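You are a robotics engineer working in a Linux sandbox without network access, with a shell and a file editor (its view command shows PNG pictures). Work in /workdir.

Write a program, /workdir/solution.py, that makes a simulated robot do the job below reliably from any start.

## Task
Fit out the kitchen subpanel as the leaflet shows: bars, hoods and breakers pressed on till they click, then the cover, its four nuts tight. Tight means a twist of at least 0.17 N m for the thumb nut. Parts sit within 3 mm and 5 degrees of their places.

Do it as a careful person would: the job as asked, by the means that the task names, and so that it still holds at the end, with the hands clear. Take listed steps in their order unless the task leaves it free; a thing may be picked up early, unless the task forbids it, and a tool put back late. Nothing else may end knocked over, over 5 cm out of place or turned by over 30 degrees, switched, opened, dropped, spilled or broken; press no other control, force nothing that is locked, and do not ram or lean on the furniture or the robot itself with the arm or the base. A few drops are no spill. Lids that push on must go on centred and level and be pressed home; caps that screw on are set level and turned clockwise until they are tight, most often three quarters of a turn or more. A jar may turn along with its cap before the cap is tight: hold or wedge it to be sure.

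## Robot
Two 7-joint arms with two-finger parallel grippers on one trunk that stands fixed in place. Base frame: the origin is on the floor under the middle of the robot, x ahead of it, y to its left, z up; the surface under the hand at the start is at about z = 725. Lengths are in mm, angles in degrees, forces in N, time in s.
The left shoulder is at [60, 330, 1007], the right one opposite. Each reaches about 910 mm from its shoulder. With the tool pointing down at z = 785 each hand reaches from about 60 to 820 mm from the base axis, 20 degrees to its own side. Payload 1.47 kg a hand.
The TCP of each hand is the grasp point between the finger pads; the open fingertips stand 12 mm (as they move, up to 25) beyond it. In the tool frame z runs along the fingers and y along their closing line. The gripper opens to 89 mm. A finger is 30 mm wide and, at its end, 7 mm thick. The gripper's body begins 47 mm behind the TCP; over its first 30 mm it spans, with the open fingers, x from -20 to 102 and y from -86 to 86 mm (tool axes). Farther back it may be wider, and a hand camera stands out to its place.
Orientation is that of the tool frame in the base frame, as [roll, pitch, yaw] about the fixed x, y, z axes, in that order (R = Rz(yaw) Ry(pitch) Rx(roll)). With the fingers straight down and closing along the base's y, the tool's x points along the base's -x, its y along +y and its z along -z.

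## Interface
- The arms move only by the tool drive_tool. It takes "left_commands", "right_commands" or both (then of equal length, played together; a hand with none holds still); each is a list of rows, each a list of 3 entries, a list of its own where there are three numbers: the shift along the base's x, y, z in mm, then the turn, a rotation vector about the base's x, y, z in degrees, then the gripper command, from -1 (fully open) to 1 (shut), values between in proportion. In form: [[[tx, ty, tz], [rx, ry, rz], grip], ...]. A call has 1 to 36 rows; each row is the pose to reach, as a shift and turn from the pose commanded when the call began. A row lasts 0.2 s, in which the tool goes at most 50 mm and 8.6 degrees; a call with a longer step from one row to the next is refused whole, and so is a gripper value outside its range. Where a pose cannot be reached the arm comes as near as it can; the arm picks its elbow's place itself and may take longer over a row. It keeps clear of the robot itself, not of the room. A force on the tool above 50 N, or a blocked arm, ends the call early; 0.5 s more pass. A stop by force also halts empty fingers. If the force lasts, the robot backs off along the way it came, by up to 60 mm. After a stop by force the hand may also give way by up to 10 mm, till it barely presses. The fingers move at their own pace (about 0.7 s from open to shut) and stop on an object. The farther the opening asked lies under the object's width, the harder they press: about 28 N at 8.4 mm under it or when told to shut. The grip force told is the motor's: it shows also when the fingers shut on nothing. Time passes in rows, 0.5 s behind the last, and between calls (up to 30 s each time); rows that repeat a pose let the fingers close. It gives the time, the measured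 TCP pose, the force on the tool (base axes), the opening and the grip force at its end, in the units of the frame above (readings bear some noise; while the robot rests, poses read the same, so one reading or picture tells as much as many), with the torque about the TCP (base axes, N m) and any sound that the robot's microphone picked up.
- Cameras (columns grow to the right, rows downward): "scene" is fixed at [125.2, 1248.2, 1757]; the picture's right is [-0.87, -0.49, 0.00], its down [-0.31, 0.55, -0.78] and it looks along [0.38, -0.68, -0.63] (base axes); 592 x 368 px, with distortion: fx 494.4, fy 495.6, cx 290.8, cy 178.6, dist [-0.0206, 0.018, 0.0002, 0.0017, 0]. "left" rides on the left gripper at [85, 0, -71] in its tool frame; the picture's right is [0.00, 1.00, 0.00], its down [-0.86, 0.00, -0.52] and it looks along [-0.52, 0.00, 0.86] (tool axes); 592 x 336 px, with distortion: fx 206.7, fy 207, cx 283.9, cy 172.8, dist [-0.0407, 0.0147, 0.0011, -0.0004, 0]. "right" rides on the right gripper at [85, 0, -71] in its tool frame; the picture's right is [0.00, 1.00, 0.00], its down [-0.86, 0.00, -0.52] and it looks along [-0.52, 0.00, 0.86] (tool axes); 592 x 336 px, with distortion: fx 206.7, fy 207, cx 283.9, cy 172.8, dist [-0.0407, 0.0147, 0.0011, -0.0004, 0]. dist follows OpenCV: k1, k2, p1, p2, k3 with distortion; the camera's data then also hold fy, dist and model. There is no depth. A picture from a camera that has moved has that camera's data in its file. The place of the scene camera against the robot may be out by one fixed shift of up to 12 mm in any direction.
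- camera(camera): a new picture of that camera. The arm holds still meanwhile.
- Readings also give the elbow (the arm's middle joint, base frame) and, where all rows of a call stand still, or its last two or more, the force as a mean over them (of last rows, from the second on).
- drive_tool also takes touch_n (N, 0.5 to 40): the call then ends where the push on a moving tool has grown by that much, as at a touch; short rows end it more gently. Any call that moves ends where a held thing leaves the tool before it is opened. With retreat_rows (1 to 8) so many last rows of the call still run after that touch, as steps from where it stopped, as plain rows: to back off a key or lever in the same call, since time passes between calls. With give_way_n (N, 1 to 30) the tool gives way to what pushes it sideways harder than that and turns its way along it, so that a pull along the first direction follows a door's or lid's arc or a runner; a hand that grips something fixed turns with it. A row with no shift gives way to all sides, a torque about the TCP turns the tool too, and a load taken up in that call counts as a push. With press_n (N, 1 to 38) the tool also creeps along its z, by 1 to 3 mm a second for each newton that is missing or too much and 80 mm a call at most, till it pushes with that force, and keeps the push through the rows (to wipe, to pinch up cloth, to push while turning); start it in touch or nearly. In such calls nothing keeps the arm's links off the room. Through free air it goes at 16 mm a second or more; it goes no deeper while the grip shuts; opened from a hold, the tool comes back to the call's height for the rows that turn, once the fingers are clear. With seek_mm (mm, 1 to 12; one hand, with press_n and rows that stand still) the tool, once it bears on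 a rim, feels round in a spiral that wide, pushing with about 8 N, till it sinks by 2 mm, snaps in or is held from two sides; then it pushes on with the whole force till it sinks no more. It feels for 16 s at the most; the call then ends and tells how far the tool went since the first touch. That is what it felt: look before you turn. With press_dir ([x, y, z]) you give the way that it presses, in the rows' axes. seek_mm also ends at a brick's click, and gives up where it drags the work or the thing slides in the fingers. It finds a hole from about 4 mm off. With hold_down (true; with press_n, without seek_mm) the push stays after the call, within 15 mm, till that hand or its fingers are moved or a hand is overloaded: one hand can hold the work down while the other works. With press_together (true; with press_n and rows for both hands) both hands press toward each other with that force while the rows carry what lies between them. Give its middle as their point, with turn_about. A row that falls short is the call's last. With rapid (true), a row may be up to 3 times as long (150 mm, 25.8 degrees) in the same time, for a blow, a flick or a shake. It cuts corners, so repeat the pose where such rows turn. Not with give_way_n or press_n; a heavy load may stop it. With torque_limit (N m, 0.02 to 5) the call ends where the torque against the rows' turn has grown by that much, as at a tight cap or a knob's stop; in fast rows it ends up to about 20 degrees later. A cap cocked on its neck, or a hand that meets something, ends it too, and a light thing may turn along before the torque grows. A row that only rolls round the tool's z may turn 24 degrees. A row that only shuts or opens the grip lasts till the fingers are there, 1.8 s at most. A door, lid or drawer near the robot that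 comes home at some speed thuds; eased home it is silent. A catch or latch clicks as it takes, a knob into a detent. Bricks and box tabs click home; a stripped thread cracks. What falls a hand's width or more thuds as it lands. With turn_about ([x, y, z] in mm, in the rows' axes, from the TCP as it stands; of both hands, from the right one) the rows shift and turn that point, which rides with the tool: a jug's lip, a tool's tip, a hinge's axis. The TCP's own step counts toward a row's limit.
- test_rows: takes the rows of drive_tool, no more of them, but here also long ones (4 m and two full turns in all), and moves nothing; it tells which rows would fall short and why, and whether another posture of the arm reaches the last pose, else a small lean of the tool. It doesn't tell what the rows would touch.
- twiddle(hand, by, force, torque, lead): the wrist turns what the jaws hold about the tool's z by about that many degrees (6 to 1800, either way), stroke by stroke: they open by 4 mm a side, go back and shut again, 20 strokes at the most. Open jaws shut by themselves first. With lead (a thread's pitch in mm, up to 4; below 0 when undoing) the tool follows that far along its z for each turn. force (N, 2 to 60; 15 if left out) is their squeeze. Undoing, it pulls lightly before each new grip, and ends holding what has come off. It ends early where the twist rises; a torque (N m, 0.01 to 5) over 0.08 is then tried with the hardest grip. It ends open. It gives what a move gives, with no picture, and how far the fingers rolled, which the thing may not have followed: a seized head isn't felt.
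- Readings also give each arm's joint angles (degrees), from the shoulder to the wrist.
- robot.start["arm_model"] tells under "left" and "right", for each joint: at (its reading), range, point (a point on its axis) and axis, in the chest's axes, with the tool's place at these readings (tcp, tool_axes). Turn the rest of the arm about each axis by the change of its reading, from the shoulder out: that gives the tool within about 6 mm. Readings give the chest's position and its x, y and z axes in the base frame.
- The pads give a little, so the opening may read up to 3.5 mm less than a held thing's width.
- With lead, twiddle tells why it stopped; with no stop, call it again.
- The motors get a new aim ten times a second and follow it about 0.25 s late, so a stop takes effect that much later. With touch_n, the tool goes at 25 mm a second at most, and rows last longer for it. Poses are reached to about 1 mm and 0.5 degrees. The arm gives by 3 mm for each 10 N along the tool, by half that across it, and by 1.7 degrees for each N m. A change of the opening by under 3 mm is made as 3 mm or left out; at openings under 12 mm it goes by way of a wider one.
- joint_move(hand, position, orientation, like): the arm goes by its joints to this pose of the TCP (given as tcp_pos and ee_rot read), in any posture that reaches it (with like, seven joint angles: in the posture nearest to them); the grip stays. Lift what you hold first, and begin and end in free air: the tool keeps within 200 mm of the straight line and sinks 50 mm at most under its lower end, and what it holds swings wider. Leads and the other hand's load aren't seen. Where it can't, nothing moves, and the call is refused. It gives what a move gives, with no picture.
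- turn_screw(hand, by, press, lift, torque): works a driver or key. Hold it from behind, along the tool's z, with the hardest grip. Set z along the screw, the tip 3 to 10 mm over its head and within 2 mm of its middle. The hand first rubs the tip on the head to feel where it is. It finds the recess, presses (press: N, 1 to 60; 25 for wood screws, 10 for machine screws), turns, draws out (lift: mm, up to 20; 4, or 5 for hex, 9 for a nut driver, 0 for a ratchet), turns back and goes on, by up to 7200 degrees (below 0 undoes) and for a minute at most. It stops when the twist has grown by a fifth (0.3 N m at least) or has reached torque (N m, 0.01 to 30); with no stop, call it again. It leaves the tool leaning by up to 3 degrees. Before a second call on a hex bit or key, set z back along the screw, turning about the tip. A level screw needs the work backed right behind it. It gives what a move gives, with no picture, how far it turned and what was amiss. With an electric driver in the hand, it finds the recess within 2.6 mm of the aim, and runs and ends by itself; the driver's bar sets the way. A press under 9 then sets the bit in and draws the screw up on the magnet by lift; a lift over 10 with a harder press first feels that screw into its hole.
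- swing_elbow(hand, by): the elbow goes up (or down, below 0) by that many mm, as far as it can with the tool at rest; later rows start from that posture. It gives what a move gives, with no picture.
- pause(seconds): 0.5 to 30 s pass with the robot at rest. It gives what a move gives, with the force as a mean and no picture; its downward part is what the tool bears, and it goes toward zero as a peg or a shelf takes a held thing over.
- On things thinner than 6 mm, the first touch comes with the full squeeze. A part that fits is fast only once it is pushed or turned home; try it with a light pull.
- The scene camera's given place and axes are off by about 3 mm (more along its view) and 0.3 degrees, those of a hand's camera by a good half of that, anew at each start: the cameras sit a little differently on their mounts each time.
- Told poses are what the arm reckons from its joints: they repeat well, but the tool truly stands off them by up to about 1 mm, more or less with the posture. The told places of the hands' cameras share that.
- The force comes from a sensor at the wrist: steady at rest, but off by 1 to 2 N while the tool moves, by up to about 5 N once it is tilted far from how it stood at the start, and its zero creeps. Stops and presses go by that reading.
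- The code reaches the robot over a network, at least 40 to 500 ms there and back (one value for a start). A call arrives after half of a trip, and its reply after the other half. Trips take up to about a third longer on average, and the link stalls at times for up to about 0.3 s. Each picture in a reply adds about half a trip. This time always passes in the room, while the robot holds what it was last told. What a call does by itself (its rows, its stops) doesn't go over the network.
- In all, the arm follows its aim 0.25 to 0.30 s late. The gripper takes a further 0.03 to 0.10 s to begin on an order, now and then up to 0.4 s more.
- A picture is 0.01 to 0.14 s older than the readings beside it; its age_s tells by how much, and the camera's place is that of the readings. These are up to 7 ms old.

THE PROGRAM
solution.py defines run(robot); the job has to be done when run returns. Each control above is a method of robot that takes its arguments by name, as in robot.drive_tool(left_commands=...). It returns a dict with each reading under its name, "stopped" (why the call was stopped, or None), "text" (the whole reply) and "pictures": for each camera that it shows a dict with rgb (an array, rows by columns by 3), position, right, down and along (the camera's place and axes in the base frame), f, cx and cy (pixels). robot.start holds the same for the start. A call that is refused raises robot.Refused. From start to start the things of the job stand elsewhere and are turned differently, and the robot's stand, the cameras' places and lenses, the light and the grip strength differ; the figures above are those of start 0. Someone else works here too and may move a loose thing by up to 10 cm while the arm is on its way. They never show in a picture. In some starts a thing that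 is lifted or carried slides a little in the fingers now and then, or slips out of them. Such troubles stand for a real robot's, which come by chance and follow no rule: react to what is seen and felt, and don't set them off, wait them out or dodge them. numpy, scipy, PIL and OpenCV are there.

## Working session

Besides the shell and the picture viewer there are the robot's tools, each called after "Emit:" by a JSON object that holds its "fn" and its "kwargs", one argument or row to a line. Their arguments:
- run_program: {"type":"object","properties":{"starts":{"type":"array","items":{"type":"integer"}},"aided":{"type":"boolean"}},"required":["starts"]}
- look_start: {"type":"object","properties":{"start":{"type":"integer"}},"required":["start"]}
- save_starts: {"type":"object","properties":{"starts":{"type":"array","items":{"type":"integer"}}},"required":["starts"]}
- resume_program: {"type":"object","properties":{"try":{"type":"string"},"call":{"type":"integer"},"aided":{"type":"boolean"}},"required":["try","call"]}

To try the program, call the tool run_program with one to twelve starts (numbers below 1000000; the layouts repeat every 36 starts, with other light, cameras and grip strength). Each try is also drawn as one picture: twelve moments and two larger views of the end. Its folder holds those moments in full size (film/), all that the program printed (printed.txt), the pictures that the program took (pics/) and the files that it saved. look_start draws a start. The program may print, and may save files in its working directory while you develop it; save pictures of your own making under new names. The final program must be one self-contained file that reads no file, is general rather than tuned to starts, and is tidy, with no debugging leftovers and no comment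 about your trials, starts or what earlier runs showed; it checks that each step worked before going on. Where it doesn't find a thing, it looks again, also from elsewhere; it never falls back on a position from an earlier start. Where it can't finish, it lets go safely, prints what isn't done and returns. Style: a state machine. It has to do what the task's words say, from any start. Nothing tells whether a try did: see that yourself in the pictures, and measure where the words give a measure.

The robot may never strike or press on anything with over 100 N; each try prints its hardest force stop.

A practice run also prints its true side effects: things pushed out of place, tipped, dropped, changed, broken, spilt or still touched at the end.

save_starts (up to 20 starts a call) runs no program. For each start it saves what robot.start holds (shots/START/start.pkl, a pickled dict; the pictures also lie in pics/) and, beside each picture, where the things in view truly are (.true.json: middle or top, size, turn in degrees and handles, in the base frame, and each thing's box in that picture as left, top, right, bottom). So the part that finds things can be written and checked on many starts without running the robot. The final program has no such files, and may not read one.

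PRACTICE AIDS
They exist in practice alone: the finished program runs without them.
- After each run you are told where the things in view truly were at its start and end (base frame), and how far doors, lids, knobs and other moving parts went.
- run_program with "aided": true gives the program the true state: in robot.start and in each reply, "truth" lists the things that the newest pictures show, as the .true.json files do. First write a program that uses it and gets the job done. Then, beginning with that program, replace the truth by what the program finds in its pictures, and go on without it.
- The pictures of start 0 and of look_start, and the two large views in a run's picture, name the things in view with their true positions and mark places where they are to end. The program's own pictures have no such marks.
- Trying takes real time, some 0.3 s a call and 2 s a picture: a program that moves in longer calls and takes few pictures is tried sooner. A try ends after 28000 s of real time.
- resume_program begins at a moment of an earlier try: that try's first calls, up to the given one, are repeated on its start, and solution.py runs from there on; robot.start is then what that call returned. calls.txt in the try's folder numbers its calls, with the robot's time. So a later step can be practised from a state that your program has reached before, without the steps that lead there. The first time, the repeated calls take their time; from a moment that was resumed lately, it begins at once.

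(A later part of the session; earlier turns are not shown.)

View /workdir/runs/045_start156/film.png

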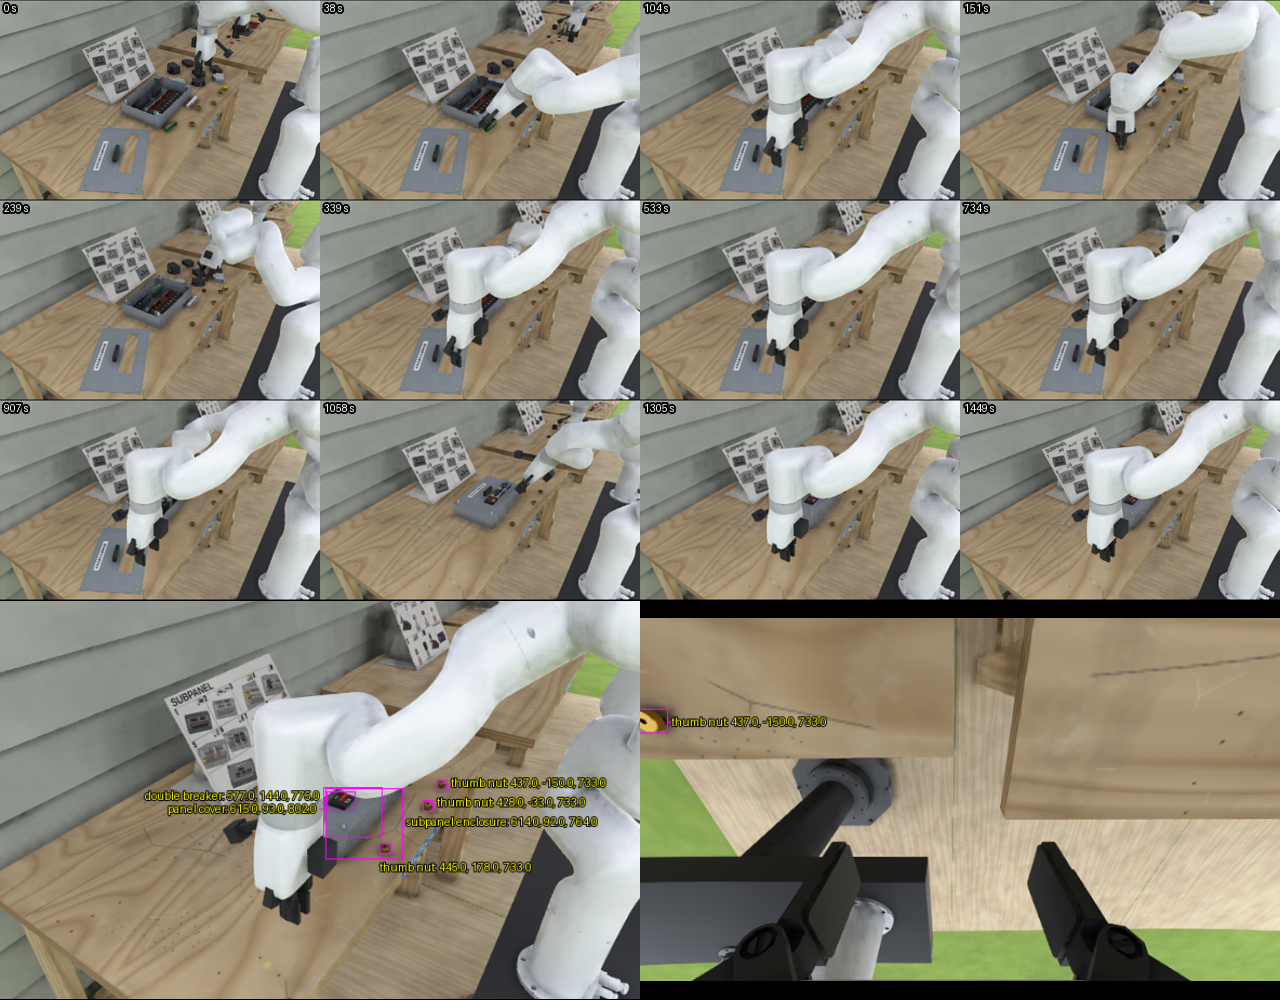

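```bash
cd /workdir && cat src/p6.py
```

```text
# ---------------------------------------------------------------- the job

VIEWPOINTS = [
    {"right": [(415, -330), (665, -330), (665, -80), (415, -80)],
     "left": [(415, 660), (665, 660), (665, 420), (665, 170), (415, 170), (415, 420)]},
    {"right": [(540, -420), (740, -200), (540, -200), (540, 40)], "left": [(540, 540), (740, 300), (540, 300)]},
]
# How far a held part may be off along and about the tool's axes, and the moves to compare first.
TAKEN = (3, 0.5, 0.5, 0.2, 0.3, 0.2), grid(steps(5, 1), [0], [0], [0], [0], [0])
CARRIED = (0.6, 0.5, 4, 0.2, 1.5, 0.2), grid([0], [0], np.arange(-3, 13), [0], steps(9, 1.5), [0])
OFFERED = (2, 2, 2, 0.5, 1.5, 0.5), grid(steps(3, 1), steps(3, 1), steps(3, 1), [0], [0], [0])
THREAD = 6
SEATED = 5
TWIST = 0.28
MOST_SETBACKS = 9
MOST_PLANS = 25


class Job:
    """The state machine: each state is a method that does its step and returns the next state."""

    def __init__(self, robot):
        self.refusal = robot.Refused
        readings = dict(robot.start)
        self.hands = [Hand(robot, name, readings) for name in HANDS]
        self.hands[0].other, self.hands[1].other = reversed(self.hands)
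        self.panel, self.leaflet = Thing(ENCLOSURE), Thing(LEAFLET)
        self.loose = [Thing(shape) for step in STEPS for shape, _ in step]
        self.steps = [list(step) for step in STEPS]
        self.area = self.plan = self.lost = None
        self.failures, self.misses, self.blocked, self.stops, self.snapped = [], [], [], [], []
        self.setbacks = self.plans = self.awaited = self.doubts = 0
        self.outdated = False

    def run(self):
        state = self.survey
        while state:
            state = self.step(state)

    def step(self, state):
        try:
            return state()
        except (Setback, self.refusal) as trouble:
            print(f"Setback in {state.__name__}: {trouble}")
            self.setbacks += 1
            if state in (self.give_up, self.finish):
                return None
            return self.recover if self.setbacks <= MOST_SETBACKS else self.give_up

    @property
    def things(self):
        return [self.panel, self.leaflet, *self.loose]

    @property
    def missing(self):
        return [thing for thing in self.things if thing.pose is None]

    @property
    def holder(self):
        return next((hand for hand in self.hands if hand.load), None)

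    @property
    def popped(self):
        """How many of the pressed-on parts are out of their catches, going by the clicks and pops that were heard."""
        return max(len(self.snapped) - self.doubts - sum(hand.clicks for hand in self.hands), 0)

    # ---- moving and looking

    def travel(self, hand, goal):
        obstacles = boxes_of([self.leaflet]) + hand.other.body.at(hand.other.pose)
        hand.follow(hand.route(hand.pose, goal, obstacles), 25 if hand.load else 40)
        if hand.load and not hand.holds(hand.grasp.width):
            raise Setback(f"the {hand.load.shape.name} slipped out")

    def park(self, hand):
        if norm(hand.pose[:3, 3] - hand.home[:3, 3]) > 20:
            self.travel(hand, hand.home)
        if (np.abs(hand.reading("joint angles")).take([0, 2]) > (100, 30)).any():
            hand.unwind()

    def hover(self, hand, tool):
        """Brings the hand over a pose, clear of everything on the bench."""
        self.park(hand.other)
        self.travel(hand, raised(tool, max(CARRY_HEIGHT - hand.body.lowest(tool), 0)))

    def descend(self, hand, tool):
        """Lines the hand up over a pose and lowers it; gives the height left where something was in the way."""
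        lined_up = raised(tool, max(hand.pose[2, 3] - tool[2, 3] - 3, 0))
        touched = hand.feel(lined_up, tool)
        return hand.pose[2, 3] - tool[2, 3] if touched else 0.0

    def rise(self, hand):
        height = CARRY_HEIGHT - hand.body.lowest(hand.pose)
        if height > 1:
            hand.move(raised(hand.pose, height))

    def work_loose(self, hand):
        """Lifts a load gently from among other things, trying the freest ways first; tells whether it came."""
        ways = 70 * unit(grid(steps(1, 0.5), steps(1, 0.5), [1.2]))
        paths = shift(np.linspace(ways / 12, ways, 12)) @ hand.pose
        gaps = hand.body.gap(paths, Planner(self).obstacles(hand.load), 4).reshape(12, -1)
        ways = ways[np.argsort(-gaps.min(0) - gaps.mean(0) - ways[:, 2] / 8)]
        hand.sag = MOST_SLIDE
        backward = -70 * hand.pose[:3, 2]
        return any(not hand.feel(shift(way) @ hand.pose, force=9) for way in (ways[0], backward, *ways[1:4]))

    def relocate(self, thing, view):
        """Refines the pose of a thing on the bench; tells whether the view shows it about where it was."""
        others = [other for other in self.things if other is not thing]
        tries = level_moves(5, 1, steps(2, 1) * np.degrees(1.5 / thing.shape.radius))
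        pose, met = align(thing.shape, thing.pose, [view], boxes_of(others, "cores"), LYING, tries=tries)
        matcher = Matcher([view], boxes_of(others))
        gain, seen, _ = matcher.score(thing.shape, pose[None], [view])[:, 0]
        if met < 0.3 or gain < -0.1 * seen:
            return False
        thing.pose = matcher.right_way_round(thing.shape, thing.shape.settled(pose), [view], 100)
        return True

    def measure_grasp(self, hand, view, freedom):
        """Measures how the load sits in the fingers: off their middle when just taken, or slid down when carried."""
        part, tool = hand.load, hand.pose
        blockers = boxes_of([self.panel], "cores") if freedom is TAKEN else Boxes()
        if blockers.hide(view.eye, apply(part.pose, part.shape.edges[0])).mean() > 0.5:
            return False
        pose, met = align(part.shape, part.pose, [view], blockers, freedom[0], tool[:3, :3], freedom[1])
        if met < (0.5 if part.shape is NUT else 0.25) or Matcher([view], blockers).belies(part.shape, pose):
            return False
        hand.hold(part, replace(hand.grasp, pose=inverse(pose) @ tool))
        return True

    def check_grasp(self, hand, view):
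        if not self.measure_grasp(hand, view, CARRIED):
            raise Setback(f"the {hand.load.shape.name} doesn't sit in the fingers as it should")

    def check_panel(self, view):
        if not self.relocate(self.panel, view):
            raise Setback("the enclosure is not where it was")

    def look_over_bench(self, viewpoints):
        views = []
        for hand in self.hands[::-1]:
            self.park(hand.other)
            hand.aim_fingers(FULLY_OPEN)
            shots = []
            for x, y in viewpoints[hand.name]:
                self.travel(hand, upright_tool((x, y, 945), 0, 31))
                shots.append(hand.shoot())
            if hand.wood is None:
                hand.offset = np.median([OpenFingers.camera_offset(picture, tool) for picture, tool, _ in shots], 0)
                red, _, blue = np.transpose([hand.view(*shot).bench + 5 for shot in shots])
                hand.wood = np.median(np.log(red / blue))
            views += [hand.view(*shot) for shot in shots]
        return views

    def look_closely(self, place):
        """Views from six points over a place."""
        views = []
        eyes = apply(place, [(-100, -45, 0), (0, -45, 0), (100, -45, 0), (100, 45, 0), (0, 45, 0), (-100, 45, 0)])
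        hand = min(self.hands, key=lambda hand: norm(eyes - hand.shoulder, axis=1).max())
        self.park(hand.other)
        hand.aim_fingers(FULLY_OPEN)
        for eye in eyes:
            outward = (eye - hand.shoulder) * (X + Y)
            at = hand.shoulder * (X + Y) + unit(outward) * np.clip(norm(outward) - 50, 340, EASY_REACH - 15) + 885 * Z
            self.travel(hand, upright_tool(at, heading(outward), 8))
            views.append(hand.look())
        return views

    def fingertips_on(self, shape, seat, side):
        """The tool's pose with its fingertips on a part in its seat."""
        top, opening = shape.push
        return self.panel.pose @ shift(seat) @ upright_tool((0, 0, top + fingertip(opening)), side)

    def press_home(self, hand, tool, clicks):
        """Presses with the fingertips till it clicks, unless the part stands proud of its seat or isn't there."""
        if not hand.feel(raised(tool, 25), raised(tool, -8)):
            return
        while hand.pose[2, 3] > tool[2, 3] + SEATED:
            if not hand.sinks(8):
                return
        hand.press(47, clicks)

    def ways_on(self):
        """Plans for the next move, from the most careful on. A part that can't be taken as usual counts as astray."""
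        for graze in (0, 2):
            yield Planner(self, graze).next_move(self.steps)
        wanted = [thing for thing in self.loose if thing.pose is not None and thing.shape in dict(self.steps[0])]
        stuck = [thing for thing in self.loose if thing.astray] or wanted
        for thing in stuck:
            thing.astray = True
        for graze in (2, 4):
            yield Planner(self, graze).next_move(self.steps)
        yield Planner(self).shove(stuck)
        for graze in (0, 4):
            yield Planner(self, graze).drag(stuck)

    # ---- states

    def survey(self):
        """Looks over the bench with both hands, and again from elsewhere while anything is missing."""
        views, last_pose = [], self.panel.pose
        for hand in self.hands:
            hand.unwind()
        for viewpoints in VIEWPOINTS:
            views += self.look_over_bench(viewpoints)
            for thing in self.panel, *self.loose:
                thing.pose, thing.astray = None, False
            detect([self.panel], [], views)
            if self.panel.pose is None:
                self.panel.pose = last_pose
            detect(self.missing, [self.panel, self.leaflet], views)
            if not self.missing:
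                break
        if self.panel.pose is None or self.leaflet.pose is None:
            raise Setback("not found: " + ", ".join(thing.shape.name for thing in self.missing))
        if self.area is None:
            corners = boxes_of([self.panel, *self.loose]).corners().reshape(-1, 3)[:, :2]
            self.area = np.array([corners.min(0), corners.max(0)])
        self.blocked, self.outdated = [], False
        return self.search if self.missing else self.choose

    def search(self):
        """Looks for a part that has fallen into the enclosure, or onto other things near where it was lost."""
        lost = self.lost or self.panel
        thing = max(self.missing, key=lambda thing: (thing.shape is lost.shape, thing.shape.radius))
        known = [other for other in self.things if other.pose is not None]
        best = 0.35
        for place in self.panel.pose, shift([*lost.middle[:2], BENCH]):
            backdrops = [Backdrop(view, known) for view in self.look_closely(place)]
            merit, pose = find_stray(thing.shape, backdrops, boxes_of(known), place, self.misses)
            if merit > best:
                best, thing.pose, thing.astray = merit, pose, True
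            if best > 0.8:
                break
        return self.choose

    def choose(self):
        """Plans the next move: a part toward its seat, or the enclosure into reach."""
        if not self.steps:
            return self.finish
        if self.outdated:
            return self.survey
        for hand in self.hands:
            self.park(hand)
        if self.popped:
            return self.press_again
        self.plans += 1
        if self.plans > MOST_PLANS:
            return self.give_up
        self.plan = next(filter(None, self.ways_on()), None)
        if not self.plan:
            self.misses = []
            raise Setback(f"no way to go on with the {self.steps[0][0][0].name}")
        return self.fish if self.plan.thing.astray else self.pick

    def pick(self):
        plan = self.plan
        hand, thing, width = plan.hand, plan.thing, plan.grasp.width
        thing.pose = plan.pose
        if plan.seat:
            plan.goal = inverse(self.panel.pose) @ plan.goal
        if plan.seat and thing.shape is COVER:
            hand.aim_fingers(width + PLAY)
            self.hover(hand, self.panel.pose @ plan.goal @ plan.grasp.pose)
            self.check_panel(hand.look())
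        hand.aim_fingers(width + PLAY if width else 0)
        self.hover(hand, thing.pose @ plan.grasp.pose)
        if not self.relocate(thing, hand.look()):
            raise Setback(f"the {thing.shape.name} is not where it was")
        if norm(thing.middle - apply(plan.pose, thing.shape.middle)) > 7 or thing.pose[:3, 1] @ plan.pose[:3, 1] < 0:
            return self.choose
        tool = thing.pose @ plan.grasp.pose
        self.failures.append((hand, tool))
        if self.descend(hand, tool) > 3:
            raise Setback(f"something is in the way at the {thing.shape.name}")
        if not width:
            return self.drag
        hand.set_fingers(0)
        if not hand.holds(width):
            hand.set_fingers(width + PLAY)
            raise Setback(f"the fingers missed the {thing.shape.name}")
        self.failures.pop()
        off_aim = (inverse(tool) @ hand.pose)[:3, 3] * (X + Z)
        hand.hold(thing, replace(plan.grasp, pose=plan.grasp.pose @ shift(off_aim)))
        if thing is self.panel:
            return self.pull
        self.measure_grasp(hand, hand.look(), TAKEN)
        return self.put_down if not plan.seat else self.insert if plan.site is None else self.hand_over

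    def fish(self):
        """Takes a stray part as it comes between the fingers, and lifts it gently in case it is caught."""
        plan = self.plan
        hand, thing, width = plan.hand, plan.thing, plan.grasp.width
        tool, self.outdated = thing.pose @ plan.grasp.pose, True
        self.failures.append((hand, tool))
        hand.aim_fingers(width + PLAY if width else 0)
        self.hover(hand, backed(tool, 70))
        touched = hand.feel(backed(tool, 70), tool)
        if norm(hand.pose[:3, 3] - tool[:3, 3]) > 12:
            hand.move(backed(tool, 70))
            raise Setback(f"something is in the way at the fallen {thing.shape.name}")
        if not width:
            return self.drag
        if touched:
            hand.bear(4, 3)
        hand.set_fingers(0)
        hand.stay(4, give_way_n=1)
        tool, opening = hand.pose, hand.reading("opening")
        hand.hold(thing, Grasp(inverse(thing.pose) @ tool, opening + 1))
        if opening < 6 or not self.work_loose(hand):
            hand.feel(tool)
            hand.let_go(6)
            hand.move(backed(tool, 70))
            self.misses.append(apply(plan.pose, thing.shape.middle))
            raise Setback(f"the fallen {thing.shape.name} doesn't come out")
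        return self.put_down

    def drag(self):
        plan, hand = self.plan, self.plan.hand
        if not hand.feel(raised(hand.pose, -22)):
            raise Setback(f"the fingertips missed the {plan.thing.shape.name}")
        goal = shift((plan.goal - plan.pose)[:3, 3]) @ hand.pose
        hand.drive(subdivided([hand.pose, goal], 4), press_n=8, press_dir=[0, 0, -1])
        hand.move(backed(hand.pose, 40))
        self.rise(hand)
        return self.survey

    def pull(self):
        hand = self.holder
        goal = shift((self.plan.goal - self.plan.pose)[:3, 3]) @ hand.pose
        hand.drive(subdivided([hand.pose, goal], 4.8), touch_n=30)
        hand.stay(4, give_way_n=1)
        hand.let_go()
        self.rise(hand)
        self.check_panel(hand.look())
        return self.choose

    def hand_over(self):
        plan, giver = self.plan, self.holder
        taker, part, width = giver.other, giver.load, plan.second.width
        self.travel(giver, plan.site @ giver.grasp.pose)
        self.check_grasp(giver, giver.look())
        taker.aim_fingers(width + PLAY)
        self.travel(taker, backed(part.pose @ plan.second.pose, 130))
        taker.move(backed(part.pose @ plan.second.pose, 60))
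        try:
            view, (spread, tries) = taker.look(), OFFERED
            pose, met = align(part.shape, part.pose, [view], Boxes(), spread, giver.pose[:3, :3], tries)
            if met < 0.25 or Matcher([view], Boxes()).belies(part.shape, pose):
                raise Setback(f"the {part.shape.name} doesn't sit in the other hand as it should")
            tool = pose @ plan.second.pose
            if taker.feel(backed(tool, 52), tool):
                raise Setback("the hands touched")
            taker.set_fingers(0)
            if not taker.holds(width):
                raise Setback(f"the fingers missed the {part.shape.name}")
        except Setback:
            taker.set_fingers(width + PLAY)
            taker.move(backed(taker.pose, 70))
            raise
        giver.let_go()
        taker.hold(part, plan.second)
        self.measure_grasp(taker, taker.look(), TAKEN)
        giver.move(backed(giver.pose, 110))
        return self.insert

    def put_down(self):
        hand = self.holder
        part, goal = hand.load, self.plan.goal
        self.hover(hand, goal @ hand.grasp.pose)
        seen = not part.astray and self.measure_grasp(hand, hand.look(), CARRIED)
        if self.descend(hand, raised(goal @ hand.grasp.pose, -8 if seen else -MOST_SLIDE)) > 18 and seen:
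            self.blocked.append(part.middle)
            raise Setback(f"something lies where the {part.shape.name} was to go")
        hand.let_go()
        part.pose = part.shape.settled(part.pose)
        self.stops.append(part.middle)
        self.outdated |= not (seen and np.allclose(goal[2], self.plan.pose[2], atol=0.5))
        self.rise(hand)
        return self.choose

    def insert(self):
        """Lowers the held part into its seat, feeling round for it where it catches."""
        hand, goal = self.holder, self.plan.goal
        part = hand.load
        heights = np.arange(4, 90, 2)
        near = part.shape.boxes.gap(raised(goal, heights), self.panel.shape.boxes, 4) < 3.5
        entry = heights[near].max(initial=4) + 4
        crowded = gripper(hand.grasp.width).gap(goal @ hand.grasp.pose, self.panel.shape.boxes)[0] < 0.5
        end, slack = (THREAD, 3.3) if part.shape is NUT else (DROP * crowded, SEATED)

        def tool(height):
            return raised(self.panel.pose @ goal @ hand.grasp.pose, height)

        def height():
            return (inverse(self.panel.pose) @ part.pose)[2, 3] - goal[2, 3]

        def seated():
            return height() < end + slack and part.pose[2, 2] > np.cos(np.radians(6))

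        def sight():
            view = hand.look()
            self.check_grasp(hand, view)
            if part.shape is not COVER:
                self.check_panel(view)

        self.hover(hand, tool(0))
        self.awaited, hand.has_clicked = hand.clicks + 1, False
        sight()
        if self.descend(hand, tool(entry)):
            raise Setback(f"something is in the way of the {part.shape.name}")
        for _ in range(5):
            sight()
            self.descend(hand, tool(end if crowded else end - 2.5))
            while not seated() and hand.sinks(6):
                pass
            if not seated() and not crowded:
                hand.bear(10, seek_mm=4)
                if part.shape is NUT:
                    self.check_grasp(hand, hand.look())
            if seated():
                return {NUT: self.screw, COVER: self.lay}.get(part.shape, self.push if crowded else self.press)
            hand.move(raised(hand.pose, entry - height()))
        raise Setback(f"the {part.shape.name} doesn't go into its seat")

    def press(self):
        hand = self.holder
        hand.press(38, self.awaited)
        return self.push if hand.clicks < self.awaited else self.leave

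    def push(self):
        """Presses the part home with the fingertips."""
        hand, shape = self.holder, self.holder.load.shape
        turn = heading((inverse(self.panel.pose) @ hand.pose)[:3, 0])
        tool = self.fingertips_on(shape, self.plan.seat, 90 * round(turn / 90))
        hand.let_go(10)
        hand.move(raised(hand.pose, 25))
        hand.aim_fingers(shape.push[1])
        hand.move(raised(tool, 28))
        self.press_home(hand, tool, self.awaited)
        if not hand.has_clicked:
            raise Setback(f"the {shape.name} doesn't click home")
        return self.leave

    def press_again(self):
        """Presses the fitted parts once more, the latest first, until the one that popped out has clicked."""
        for shape, seat in self.snapped[::-1]:
            if self.popped:
                hand, side = min(itertools.product(self.hands, (0, 180)),
                                 key=lambda way: way[0].strain(self.fingertips_on(shape, seat, way[1])))
                hand.aim_fingers(shape.push[1])
                self.hover(hand, raised(self.fingertips_on(shape, seat, side), 28))
                self.check_panel(hand.look())
                self.press_home(hand, self.fingertips_on(shape, seat, side), hand.clicks + 1)
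                self.rise(hand)
        self.doubts += self.popped
        return self.choose

    def lay(self):
        """Makes sure that the cover lies flat, with all four studs through it."""
        hand = self.holder
        hand.bear(8)
        self.check_grasp(hand, hand.look())
        hand.ease()
        holes = np.c_[STUDS, np.zeros(4)]
        if (apply(hand.load.pose, holes) - apply(self.panel.pose @ self.plan.goal, holes))[:, 2].max() > 7:
            raise Setback("the cover hangs on a stud")
        if self.popped:
            raise Setback("a part popped out under the cover")
        return self.leave

    def screw(self):
        """Runs the nut down its stud until the twist tells that it is tight."""
        hand, turned, stopped = self.holder, 0, None
        at = apply(self.panel.pose, self.plan.seat) + (THREAD + 3.5 + fingertip(hand.grasp.width)) * Z
        hand.let_go()
        hand.move(upright_tool(at, heading(hand.pose[:3, 0])))
        for _ in range(4):
            if not stopped and turned < 540 * THREAD:
                reply = hand.call("twiddle", hand=hand.name, by=1800, lead=1.0, torque=TWIST)
                turned, stopped = turned + abs(reply["fingers rolled"]), reply["stopped"]
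        hand.aim_fingers(hand.reading("opening"))
        if "torque" not in str(stopped) or turned < 180 * THREAD:
            raise Setback(f"the nut isn't tight after {turned:.0f} degrees: {stopped}")
        return self.leave

    def leave(self):
        plan = self.plan
        hand = plan.hand if plan.site is None else plan.hand.other
        if hand.load:
            hand.let_go()
        self.rise(hand)
        self.loose.remove(plan.thing)
        self.panel.shape = self.panel.shape.joined(plan.thing.shape, plan.seat)
        self.steps[0].remove((plan.thing.shape, plan.seat))
        self.snapped = self.snapped + [(plan.thing.shape, plan.seat)] if plan.thing.shape.push else []
        self.steps = [step for step in self.steps if step]
        self.setbacks, self.plans, self.stops = 0, 0, []
        return self.choose

    def recover(self):
        """Withdraws the hands and puts down what they hold, so that the bench can be surveyed again."""
        self.outdated = True
        for hand in self.hands:
            if hand.load:
                hand.set_fingers(0)
                hand.sag = MOST_SLIDE
                if hand.load is self.panel or hand.reading("opening") < 4:
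                    self.lost = replace(hand.load)
                    hand.let_go()
                elif not hand.holds(hand.grasp.width):
                    hand.load.astray, hand.grasp = True, replace(hand.grasp, width=hand.reading("opening") + 1)
            self.rise(hand)
        hand = self.holder
        if not hand:
            return self.survey
        self.park(hand.other)
        self.plan = Planner(self).set_aside([hand.load], self.hands, held_by=hand)
        if not self.plan:
            self.travel(hand, upright_tool((540, hand.side * 110, 900)))
            raise Setback(f"no way to put the {hand.load.shape.name} down from where it was held")
        return self.put_down

    def give_up(self):
        print("Not done:", ", ".join(shape.name for step in self.steps for shape, _ in step))
        hand = self.holder
        if hand:
            hand.feel(raised(hand.pose, BENCH - 3 - hand.sag - hand.body.lowest(hand.pose)))
            hand.let_go()
        return self.finish

    def finish(self):
        for hand in self.hands:
            self.park(hand)
        if self.doubts:
            print("Not done: a part popped out of its catch and did not click home again.")
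        elif not self.steps:
            print("The subpanel is fitted out.")
        return None


def run(robot):
    Job(robot).run()
```

```bash
cd /workdir && cat src/p5.py
```

```text
# ---------------------------------------------------------------- planning

EASY_REACH = 697
DROP = 11.5


@dataclass
class Plan:
    """A hand takes a thing by a grasp and brings it to a goal, perhaps by way of the other hand."""
    cost: float
    thing: Thing
    hand: Hand
    pose: np.ndarray
    grasp: Grasp
    goal: np.ndarray
    seat: tuple = None
    site: np.ndarray = None
    second: Grasp = None

    def tool_poses(self):
        """The poses that each hand has to reach."""
        if self.site is None:
            return {self.hand: [self.pose @ self.grasp.pose, self.goal @ self.grasp.pose]}
        taking = self.site @ self.second.pose
        return {self.hand: [self.pose @ self.grasp.pose, self.site @ self.grasp.pose],
                self.hand.other: [backed(taking, 130), taking, self.goal @ self.second.pose]}


def grasps_of(thing):
    """The ways to hold a thing. A stray part is pinched from above as it lies, if need be with less play."""
    shape, grasps = thing.shape, []
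    if not thing.astray or shape is COVER:
        return shape.grasps
    leans = frame(grid(steps(30, 15), steps(45, 15), [0]))
    tools = inverse(thing.pose) @ (upright_tool(thing.middle, np.arange(0, 360, 15))[:, None] @ leans).reshape(-1, 4, 4)
    x, y, z = np.moveaxis((shape.skin[0] - shape.middle) @ tools[:, :3, :3], -1, 0)
    _, across, along = np.moveaxis(shape.skin[1] @ tools[:, :3, :3], -1, 0)
    faces = [ramp(side * across, 0.5, 1) * ramp(np.abs(along), 0.6, 0.1) for side in (-1, 1)]
    for offset, depth in itertools.product(steps(shape.radius + 5, 7), (6, 10, 15, 22)):
        strip = np.abs(x - offset) < 14
        tip = np.where(strip, z, 1e3).min(1) + depth
        pinched = strip & (z < tip[:, None])
        low, high = np.where(pinched, y, 1e3).min(1), np.where(pinched, y, -1e3).max(1)
        area = shape.step ** 2 * np.minimum(*[(pinched * face * (np.abs(y - end[:, None]) < 5)).sum(1)
                                              for face, end in zip(faces, (low, high))])
        for k in np.flatnonzero((area > 25) & (high - low < FULLY_OPEN - 8)):
            width, middle = 2 * np.ceil((high - low)[k] / 2), (low + high)[k] / 2
            pose = tools[k] @ shift((offset, middle, tip[k] - fingertip(width)))
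            cost = 300 / area[k] + np.hypot(offset, middle) / 15 + 30 / depth
            grasps += [Grasp(pose, width, cost), Grasp(pose, width - PLAY / 2, cost + 5)]
    return grasps


class Planner:
    """Finds the easiest way to get a part to its seat, or else nearer to that.

    graze: by how much the hand may brush other things; lane: where nothing is to be put down.
    """

    SITES = frame(grid([-15, 0, 15], [-20, 0], [-30, 0, 30])[:, None],
                  grid([520], [-220, -110, 0, 110], [870])).reshape(-1, 4, 4)

    def __init__(self, job, graze=0.0):
        self.job, self.hands, self.panel, self.graze = job, job.hands, job.panel, graze
        self.lane = Boxes()

    def obstacles(self, thing, kind="boxes"):
        return boxes_of((other for other in self.job.things if other is not thing), kind)

    def crowding(self, tools, widths, obstacles):
        """A cost for the nearness of the open hand to the obstacles; infinite where it would hit them or the bench."""
        cost = np.full(len(tools), np.inf)
        for width in np.unique(widths):
            body = gripper(width, width + PLAY)
            index = np.flatnonzero((widths == width) & (body.lowest(tools) > BENCH + 2))
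            gap = body.gap(tools[index], obstacles, 15, -self.graze) + self.graze
            cost[index] = np.where(gap > 1, 16 / (np.abs(gap) + 2) - 0.9, np.inf)
        return cost

    def ratings(self, places, grasps, obstacles, lift=0.0):
        """Cost of holding a thing, as an array over the hands, its places and the grasps."""
        tools = places[:, None] @ np.array([grasp.pose for grasp in grasps])
        widths = np.broadcast_to([grasp.width for grasp in grasps], tools.shape[:2])
        cost = np.array([hand.strain(tools) for hand in self.hands]) + [grasp.cost for grasp in grasps]
        open_ones = np.isfinite(cost).any(0)
        near = self.crowding(tools[open_ones], widths[open_ones], obstacles)
        if lift:
            near = np.minimum(near, 8 + self.crowding(raised(tools[open_ones], lift), widths[open_ones], obstacles))
        cost[:, open_ones] += near
        for hand, tool in self.job.failures:
            alike = norm(tools[..., :3, 3] - tool[:3, 3], axis=-1) < 15
            alike &= (tools * tool)[..., :3, :3].sum((-1, -2)) > 2.9
            cost[self.hands.index(hand)] += 4 * alike
        return cost

    def picks(self, thing):
        """The best pick of a thing by each hand and grasp: its cost, and the thing's pose among its like turns."""
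        places = thing.pose @ thing.shape.turns[:1 if thing.astray else None]
        grasps = grasps_of(thing)
        cost = self.ratings(places, grasps, self.obstacles(thing))
        cameras = (places[:, None] @ np.array([grasp.pose for grasp in grasps]) @ CAMERA)[..., :3]
        unseen = ENCLOSURE.bounds.at(self.panel.pose).hide(thing.middle, cameras.reshape(-1, 3))
        cost += 2 * unseen.reshape(cost.shape[1:])
        return cost.min(1), places[cost.argmin(1)]

    def fittings(self, shape, seat):
        """The same for holding a part in its seat."""
        places = self.panel.pose @ shift(seat) @ shape.turns
        fits = np.array([grasp.fits for grasp in shape.grasps])
        grasps = [grasp for grasp in shape.grasps if grasp.fits]
        cost = np.full((2, len(places), len(fits)), np.inf)
        obstacles = boxes_of([self.panel, self.job.leaflet])
        cost[..., fits] = self.ratings(places, grasps, obstacles, DROP * bool(shape.push))
        cost[..., fits] += [tilt_of(grasp.pose) / 10 for grasp in grasps]
        return cost.min(1), places[cost.argmin(1)]

    def first_in_reach(self, plans):
        for plan in sorted(plans, key=lambda plan: plan.cost)[:10]:
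            short = [(hand, tools) for hand, tools in plan.tool_poses().items() if not hand.can_reach(*tools)]
            if not short:
                return plan
        return None

    def next_move(self, steps_left):
        """A plan that gets a stray back onto the bench, the enclosure into reach, or a part toward its seat."""
        strays = [thing for thing in self.job.loose if thing.astray]
        later = [seat for step in steps_left for _, seat in step]
        seats = later if steps_left[0][0][0] is COVER else [seat for _, seat in steps_left[0]]
        self.lane, plan = self.swept(self.pull(later, later)[0]), None
        if strays:
            return self.set_aside(strays, self.takers(strays[0].shape))
        if self.shortfall(seats, np.zeros((1, 3)))[0] > 8:
            move, in_the_way = self.pull(seats, later)
            self.lane += self.swept(move)
            if move.any():
                plan = self.set_aside(in_the_way, self.hands) or self.wall_grip(move)
        for shape, seat in steps_left[0]:
            plan = plan or self.fit(shape, seat)
        return plan

    def fit(self, shape, seat):
        """A plan that fits one of the parts of this shape, or that prepares for it."""
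        fit_cost, goals = self.fittings(shape, seat)
        things = [thing for thing in self.job.loose if thing.shape is shape and thing.pose is not None]
        picks, plans = {thing: self.picks(thing) for thing in things}, []
        for thing, (cost, poses) in picks.items():
            total = cost + fit_cost
            for h, k in cheapest(total, 5):
                plans.append(Plan(total[h, k], thing, self.hands[h], poses[h, k], shape.grasps[k], goals[h, k], seat))
        if not (shape.small or shape.large) and min([plan.cost for plan in plans], default=np.inf) > fit_cost.min() + 8:
            for thing in sorted(things, key=lambda thing: picks[thing][0].min())[:2]:
                plans += self.hand_overs(thing, *picks[thing], fit_cost, goals, seat)
        takers = self.takers(shape, seat)
        return self.first_in_reach(plans) or self.set_aside(things, takers, True) or self.make_room(things, takers)

    def takers(self, shape, seat=None):
        """The hands that are best placed to fit a part into a seat, or else into the next one for its shape."""
        seat = seat or next(seat for step in self.job.steps for wanted, seat in step if wanted is shape)
        costs = self.fittings(shape, seat)[0].min(1)
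        return [hand for hand, cost in zip(self.hands, costs) if cost <= costs.min() + 4]

    def hand_overs(self, thing, pick_cost, poses, fit_cost, goals, seat):
        grasps, plans = thing.shape.grasps, []
        for h, giver in enumerate(self.hands):
            firsts = np.array([k for k, in cheapest(pick_cost[h], 80)], int)
            for j, in cheapest(fit_cost[1 - h], 24):
                second = grasps[j]
                for k, gap in list(zip(*self.compatible(grasps, firsts, second)))[:12]:
                    sites = self.sites(thing.shape, giver, grasps[k], second)
                    cost = giver.strain(sites @ grasps[k].pose) + giver.other.strain(sites @ second.pose)
                    below = sites[:, :3, 3] * (X + Y) + BENCH * Z
                    cost += 2 * self.panel.shape.bounds.at(self.panel.pose).hide(1e4 * Z, below)
                    total = pick_cost[h, k] + fit_cost[1 - h, j] + cost.min() / 2 + 20 / gap
                    if np.isfinite(total):
                        plans.append(Plan(total, thing, giver, poses[h, k], grasps[k], goals[1 - h, j], seat,
                                          sites[cost.argmin()], second))
        return plans

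    @staticmethod
    def compatible(grasps, firsts, second):
        """The first grasps that leave room for the second hand to come and the first to go, with their gaps."""
        taker = gripper(second.width, second.width + PLAY).at(second.pose)
        poses, gaps = np.array([grasp.pose for grasp in grasps]), np.full(len(grasps), np.inf)
        widths = np.array([grasp.width for grasp in grasps])
        for coming, going in ((0, 0), (30, 0), (0, 30)):
            for width in np.unique(widths[firsts]):
                index = firsts[widths[firsts] == width]
                tools = shift(coming * second.pose[:3, 2]) @ backed(poses[index], going)
                gaps[index] = np.minimum(gaps[index], gripper(width, width + PLAY).gap(tools, taker, 12))
            firsts = firsts[gaps[firsts] > 4]
        return firsts, gaps[firsts]

    def sites(self, shape, giver, first, second):
        """Poses of a part between the hands, with the two tools in a V."""
        own, other = first.pose[:3, 2], second.pose[:3, 2]
        up, left = -unit(own + other + 1e-3), unit(other - own + 1e-3) * giver.side
        return self.SITES @ inverse(from_axes(unit(np.cross(left, up)), up, shape.middle))

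    def free_places(self, thing):
        """Poses on the bench with room for the thing, and a cost for each, as arrays over spots, turns and rests.

        A spot costs more near the bench's edge, and for each time that something was put down there of late.
        """
        (low, high), bounds, others = self.job.area, thing.shape.bounds, self.obstacles(thing, "bounds")
        girth = np.sort(bounds.halves[0])[int(thing.shape.large)] + 12
        spots = grid(*[np.arange(low[k] + girth, high[k] - girth, 20) for k in (0, 1)], [0])
        room = Boxes(shift(BENCH * Z), (0, 0, 60)).gap(shift(spots), others + self.lane, girth + 1)
        spots = spots[(room > girth) & (count_near(spots, self.job.blocked, thing.shape.radius + 60) == 0)]
        places = shift(spots)[:, None, None] @ spin(np.arange(0, 360, 30))[:, None] @ thing.rests
        gaps = bounds.gap(places, others, 70).reshape(places.shape[:3])
        corners = (places @ np.c_[bounds.corners()[0], np.ones(8)].T)[..., :2, :].swapaxes(-1, -2)
        free = ((corners > low) & (corners < high)).all((-1, -2)) & (gaps > 12)
        free[free] = bounds.gap(places[free], self.lane, 40) > thing.shape.berth + 4
        cost = norm(spots - thing.middle * (X + Y), axis=1) / 300 + 4 * count_near(spots, self.job.stops, 50)
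        cost += 3 * ramp(np.minimum(spots[:, :2] - low, high - spots[:, :2]).min(1), 130, 40)
        return places, np.where(free, 70 / np.maximum(gaps, 1) - 1 + cost[:, None, None], np.inf)

    def set_aside(self, things, takers, improve=False, held_by=None):
        """A plan that puts one of the things down elsewhere, as well placed as can be for a hand that fits it."""
        plans = []
        for thing in things:
            shape, obstacles = thing.shape, self.obstacles(thing)
            places, cost = self.free_places(thing)
            prospects = self.prospect(shape, places, takers)
            cost += np.where(improve & (prospects > self.prospect(shape, thing.pose, takers) - 0.5), np.inf, prospects)
            grasps, rests = [held_by.grasp] if held_by else grasps_of(thing), thing.rests
            if not grasps:
                continue
            if held_by:
                like_turns = shape.turns[tilt_of(rests[:, None] @ shape.turns @ held_by.grasp.pose).argmin(1)]
                rests, places = rests @ like_turns, places @ like_turns
            ends = rests @ np.array([grasp.pose for grasp in grasps])[:, None]
            lowest = np.array([gripper(grasp.width, grasp.width + PLAY).lowest(end)
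                               for grasp, end in zip(grasps, ends)])
            falls = np.maximum(BENCH + 2.5 - lowest, 0)
            fall_cost = np.where((falls < 16) & (tilt_of(ends) < 62), falls, np.inf)
            if held_by:
                picks = [(0, held_by, thing.pose, 0)]
            else:
                outlook = (cost.min((0, 1), initial=np.inf) + fall_cost + (tilt_of(ends) / 30) ** 2).min(1)
                pick_cost, poses = self.picks(thing)
                picks = [(pick_cost[h, k], self.hands[h], poses[h, k], k) for h, k in cheapest(pick_cost + outlook, 40)]
            for first, hand, pose, k in picks:
                grasp, usable = grasps[k], np.isfinite(fall_cost[k])
                goals = raised(places[:, :, usable], falls[k, usable]).reshape(-1, 4, 4)
                total = (cost + fall_cost[k])[:, :, usable].ravel() + hand.strain(goals @ grasp.pose) + first
                best = np.array(cheapest(total, 12), int).ravel()
                widths = np.full(len(best), grasp.width)
                total = total[best] + self.crowding(goals[best] @ grasp.pose, widths, obstacles)
                plans += [Plan(total[j], thing, hand, pose, grasp, goals[best[j]])
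                          for j, in cheapest(total, 5 if held_by else 1)]
        return self.first_in_reach(plans)

    def prospect(self, shape, poses, takers):
        """A rough cost of fitting a part that lies in these poses: lying down, it goes by the other hand."""
        middles, upright = poses[..., :2, :3] @ shape.middle + poses[..., :2, 3], poses[..., 2, 2]
        passed = (upright < 0.9) & (not shape.small)
        distance = np.min([np.where(passed, norm(middles - hand.other.shoulder[:2], axis=-1),
                                    norm(middles - hand.shoulder[:2], axis=-1)) for hand in takers], 0)
        height = poses[..., 2, :3] @ shape.middle + poses[..., 2, 3] - BENCH
        return np.maximum(distance - 600, 0) / 12 + (1 - upright) * (20 if shape.small else 3) + height / 15

    def drag(self, things):
        """A plan that drags one of the larger things under the shut fingertips, toward where it can be taken."""
        legs = np.array([0, 5, 10, 15, 20, 35, 55, 80, 105])
        ends = np.tile(grid(np.union1d(-legs, legs), np.union1d(-legs, legs), [0]), (2, 1))
        corners = ends * np.repeat([X, Y], len(ends) // 2, 0)
        paths = np.r_[np.linspace(0 * ends, corners, 6), np.linspace(corners, ends, 6)] @ self.panel.pose[:3, :3].T
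        lengths, leans, plans = np.abs(ends).sum(1), frame(grid(steps(15, 15), steps(15, 15), [0])), []
        for thing in filter(lambda thing: 30 < thing.shape.radius < 100, things):
            obstacles, middles = self.obstacles(thing), (thing.middle + paths[-1])[:, :2]
            gaps = thing.shape.boxes.gap(shift(paths + 3 * Z) @ thing.pose, obstacles, 1).reshape(paths.shape[:2])
            inside = ((middles > self.job.area[0]) & (middles < self.job.area[1])).all(1)
            free = (gaps > gaps[0] - 1.5).all(0) & corners.any(1) & inside
            ways = np.array(cheapest(np.where(free, lengths, np.inf), 160), int).ravel()
            takings = grasps_of(thing)
            takings = takings[::2 * (len(takings) // 8000) + 1]
            outlook = [self.ratings(shift([end]) @ thing.pose, takings, obstacles).min() for end in paths[-1, ways]]
            outlook += lengths[ways] / 30 + 4 * (corners != ends).any(1)[ways]
            places, outlook = shift(paths[5, ways[np.argsort(outlook)[:12]]]) @ thing.pose, np.sort(outlook)[:12]
            top = np.append(thing.middle[:2], boxes_of([thing]).corners()[..., 2].max())
            grasps = [Grasp(inverse(thing.pose) @ backed(tool @ shift(off * X), fingertip(0)), 0.0, abs(off) / 4)
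                      for turn in range(0, 360, 15) for tool in upright_tool(top, turn) @ leans for off in (0, -9, 9)]
            cost = self.ratings(np.concatenate([[thing.pose], (thing.pose + places) / 2, places]), grasps, obstacles)
            cost = cost[:, :1] + np.maximum(*np.split(cost[:, 1:], 2, 1)) + outlook[:, None]
            plans += [Plan(cost[h, j, k], thing, self.hands[h], thing.pose, grasps[k], places[j])
                      for h, j, k in cheapest(cost, 5)]
        return self.first_in_reach(plans)

    def make_room(self, things, takers):
        """A plan that gets things out of a place where they can't be taken as needed, or that clears it."""
        neighbours = [other for other in self.job.loose if other not in things and other.pose is not None
                      and not other.shape.large and other.shape.boxes.gap(other.pose, boxes_of(things), 60)[0] < 50]
        self.lane += boxes_of(things).grown(50)
        return self.set_aside(things, takers) or self.set_aside(neighbours, self.hands)

    def shortfall(self, seats, moves):
        """How far the worst of the seats is out of easy reach after each move of the enclosure."""
        points = apply(self.panel.pose, seats)[:, :2] + moves[:, None, :2]
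        return np.min([norm(points - hand.shoulder[:2], axis=2) for hand in self.hands], 0).max(1) - EASY_REACH

    def swept(self, move):
        return sum((ENCLOSURE.bounds.at(shift(move * part) @ self.panel.pose) for part in (0.15, 0.4, 0.7, 1)), Boxes())

    def hindrances(self, moves):
        """For each move of the enclosure: a cost, and which of the other things it would hit or box in."""
        poses = shift(moves * np.linspace(0, 1, 6)[:, None, None]) @ self.panel.pose
        corners = ENCLOSURE.bounds.at(self.panel.pose).corners()[0, :, :2] + moves[:, None, :2]
        inside = ((corners > self.job.area[0] - 10) & (corners < self.job.area[1] + 10)).all((1, 2))
        cost, blocks = np.where(inside | ~moves.any(1), norm(moves, axis=1), np.inf), {}
        for thing in self.job.things:
            if thing is not self.panel and thing.pose is not None:
                gaps = ENCLOSURE.bounds.gap(poses, boxes_of([thing])).reshape(6, -1)
                blocks[thing] = gaps.min(0) < np.minimum(gaps[0] - 1, thing.shape.berth)
                cost += blocks[thing] * (300 if thing.shape.large else 50)
        return cost, blocks

    def pull(self, seats, later):
        """The best move of the enclosure that brings the seats into reach, and the things in its way."""
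        moves = grid(np.arange(-170, 1, 10), steps(80, 10), [0])
        cost, blocks = self.hindrances(moves)
        rest = self.shortfall(later, moves)
        best = (cost + 20 * np.maximum(self.shortfall(seats, moves), 0) + np.where(rest > 0, 30 + rest, 0)).argmin()
        return moves[best], [thing for thing, block in blocks.items() if block[best] and not thing.shape.large]

    def shove(self, things):
        """A plan that moves the enclosure off one of the things, which lies too close to it."""
        moves = grid(steps(40, 10), steps(40, 10), [0])
        cost, _ = self.hindrances(moves)
        for thing in things:
            gaps = ENCLOSURE.bounds.gap(shift(moves) @ self.panel.pose, boxes_of([thing]), 30)
            total = np.where((gaps > 24) & (gaps > gaps[~moves.any(1)] + 8), cost, np.inf)
            if total.min() < 300:
                return self.wall_grip(moves[total.argmin()])
        return None

    def wall_grip(self, move):
        """A plan that holds the enclosure by a long wall for that move."""
        grasps = [Grasp(upright_tool((x, y, 47 + fingertip(3)), turn), 3.0, abs(x) / 30)
                  for x in steps(80, 20) for y in (-103.6, 103.6) for turn in (0, 180)]
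        places = np.array([self.panel.pose, shift(move) @ self.panel.pose])
        cost = self.ratings(places, grasps, self.obstacles(self.panel)).sum(1)
        return self.first_in_reach([Plan(cost[h, k], self.panel, self.hands[h], places[0], grasps[k], places[1])
                                    for h, k in cheapest(cost, 6)])


def cheapest(costs, count):
    """Indices of the lowest finite costs."""
    order = np.argsort(costs, axis=None)[:count]
    return list(zip(*np.unravel_index(order[np.isfinite(costs.ravel()[order])], costs.shape)))


def count_near(spots, points, reach):
    """For each spot, how many of the points lie within a reach of it, seen from above."""
    return (norm(spots[:, None, :2] - np.reshape(points, (-1, 3))[:, :2], axis=2) < reach).sum(1)
```

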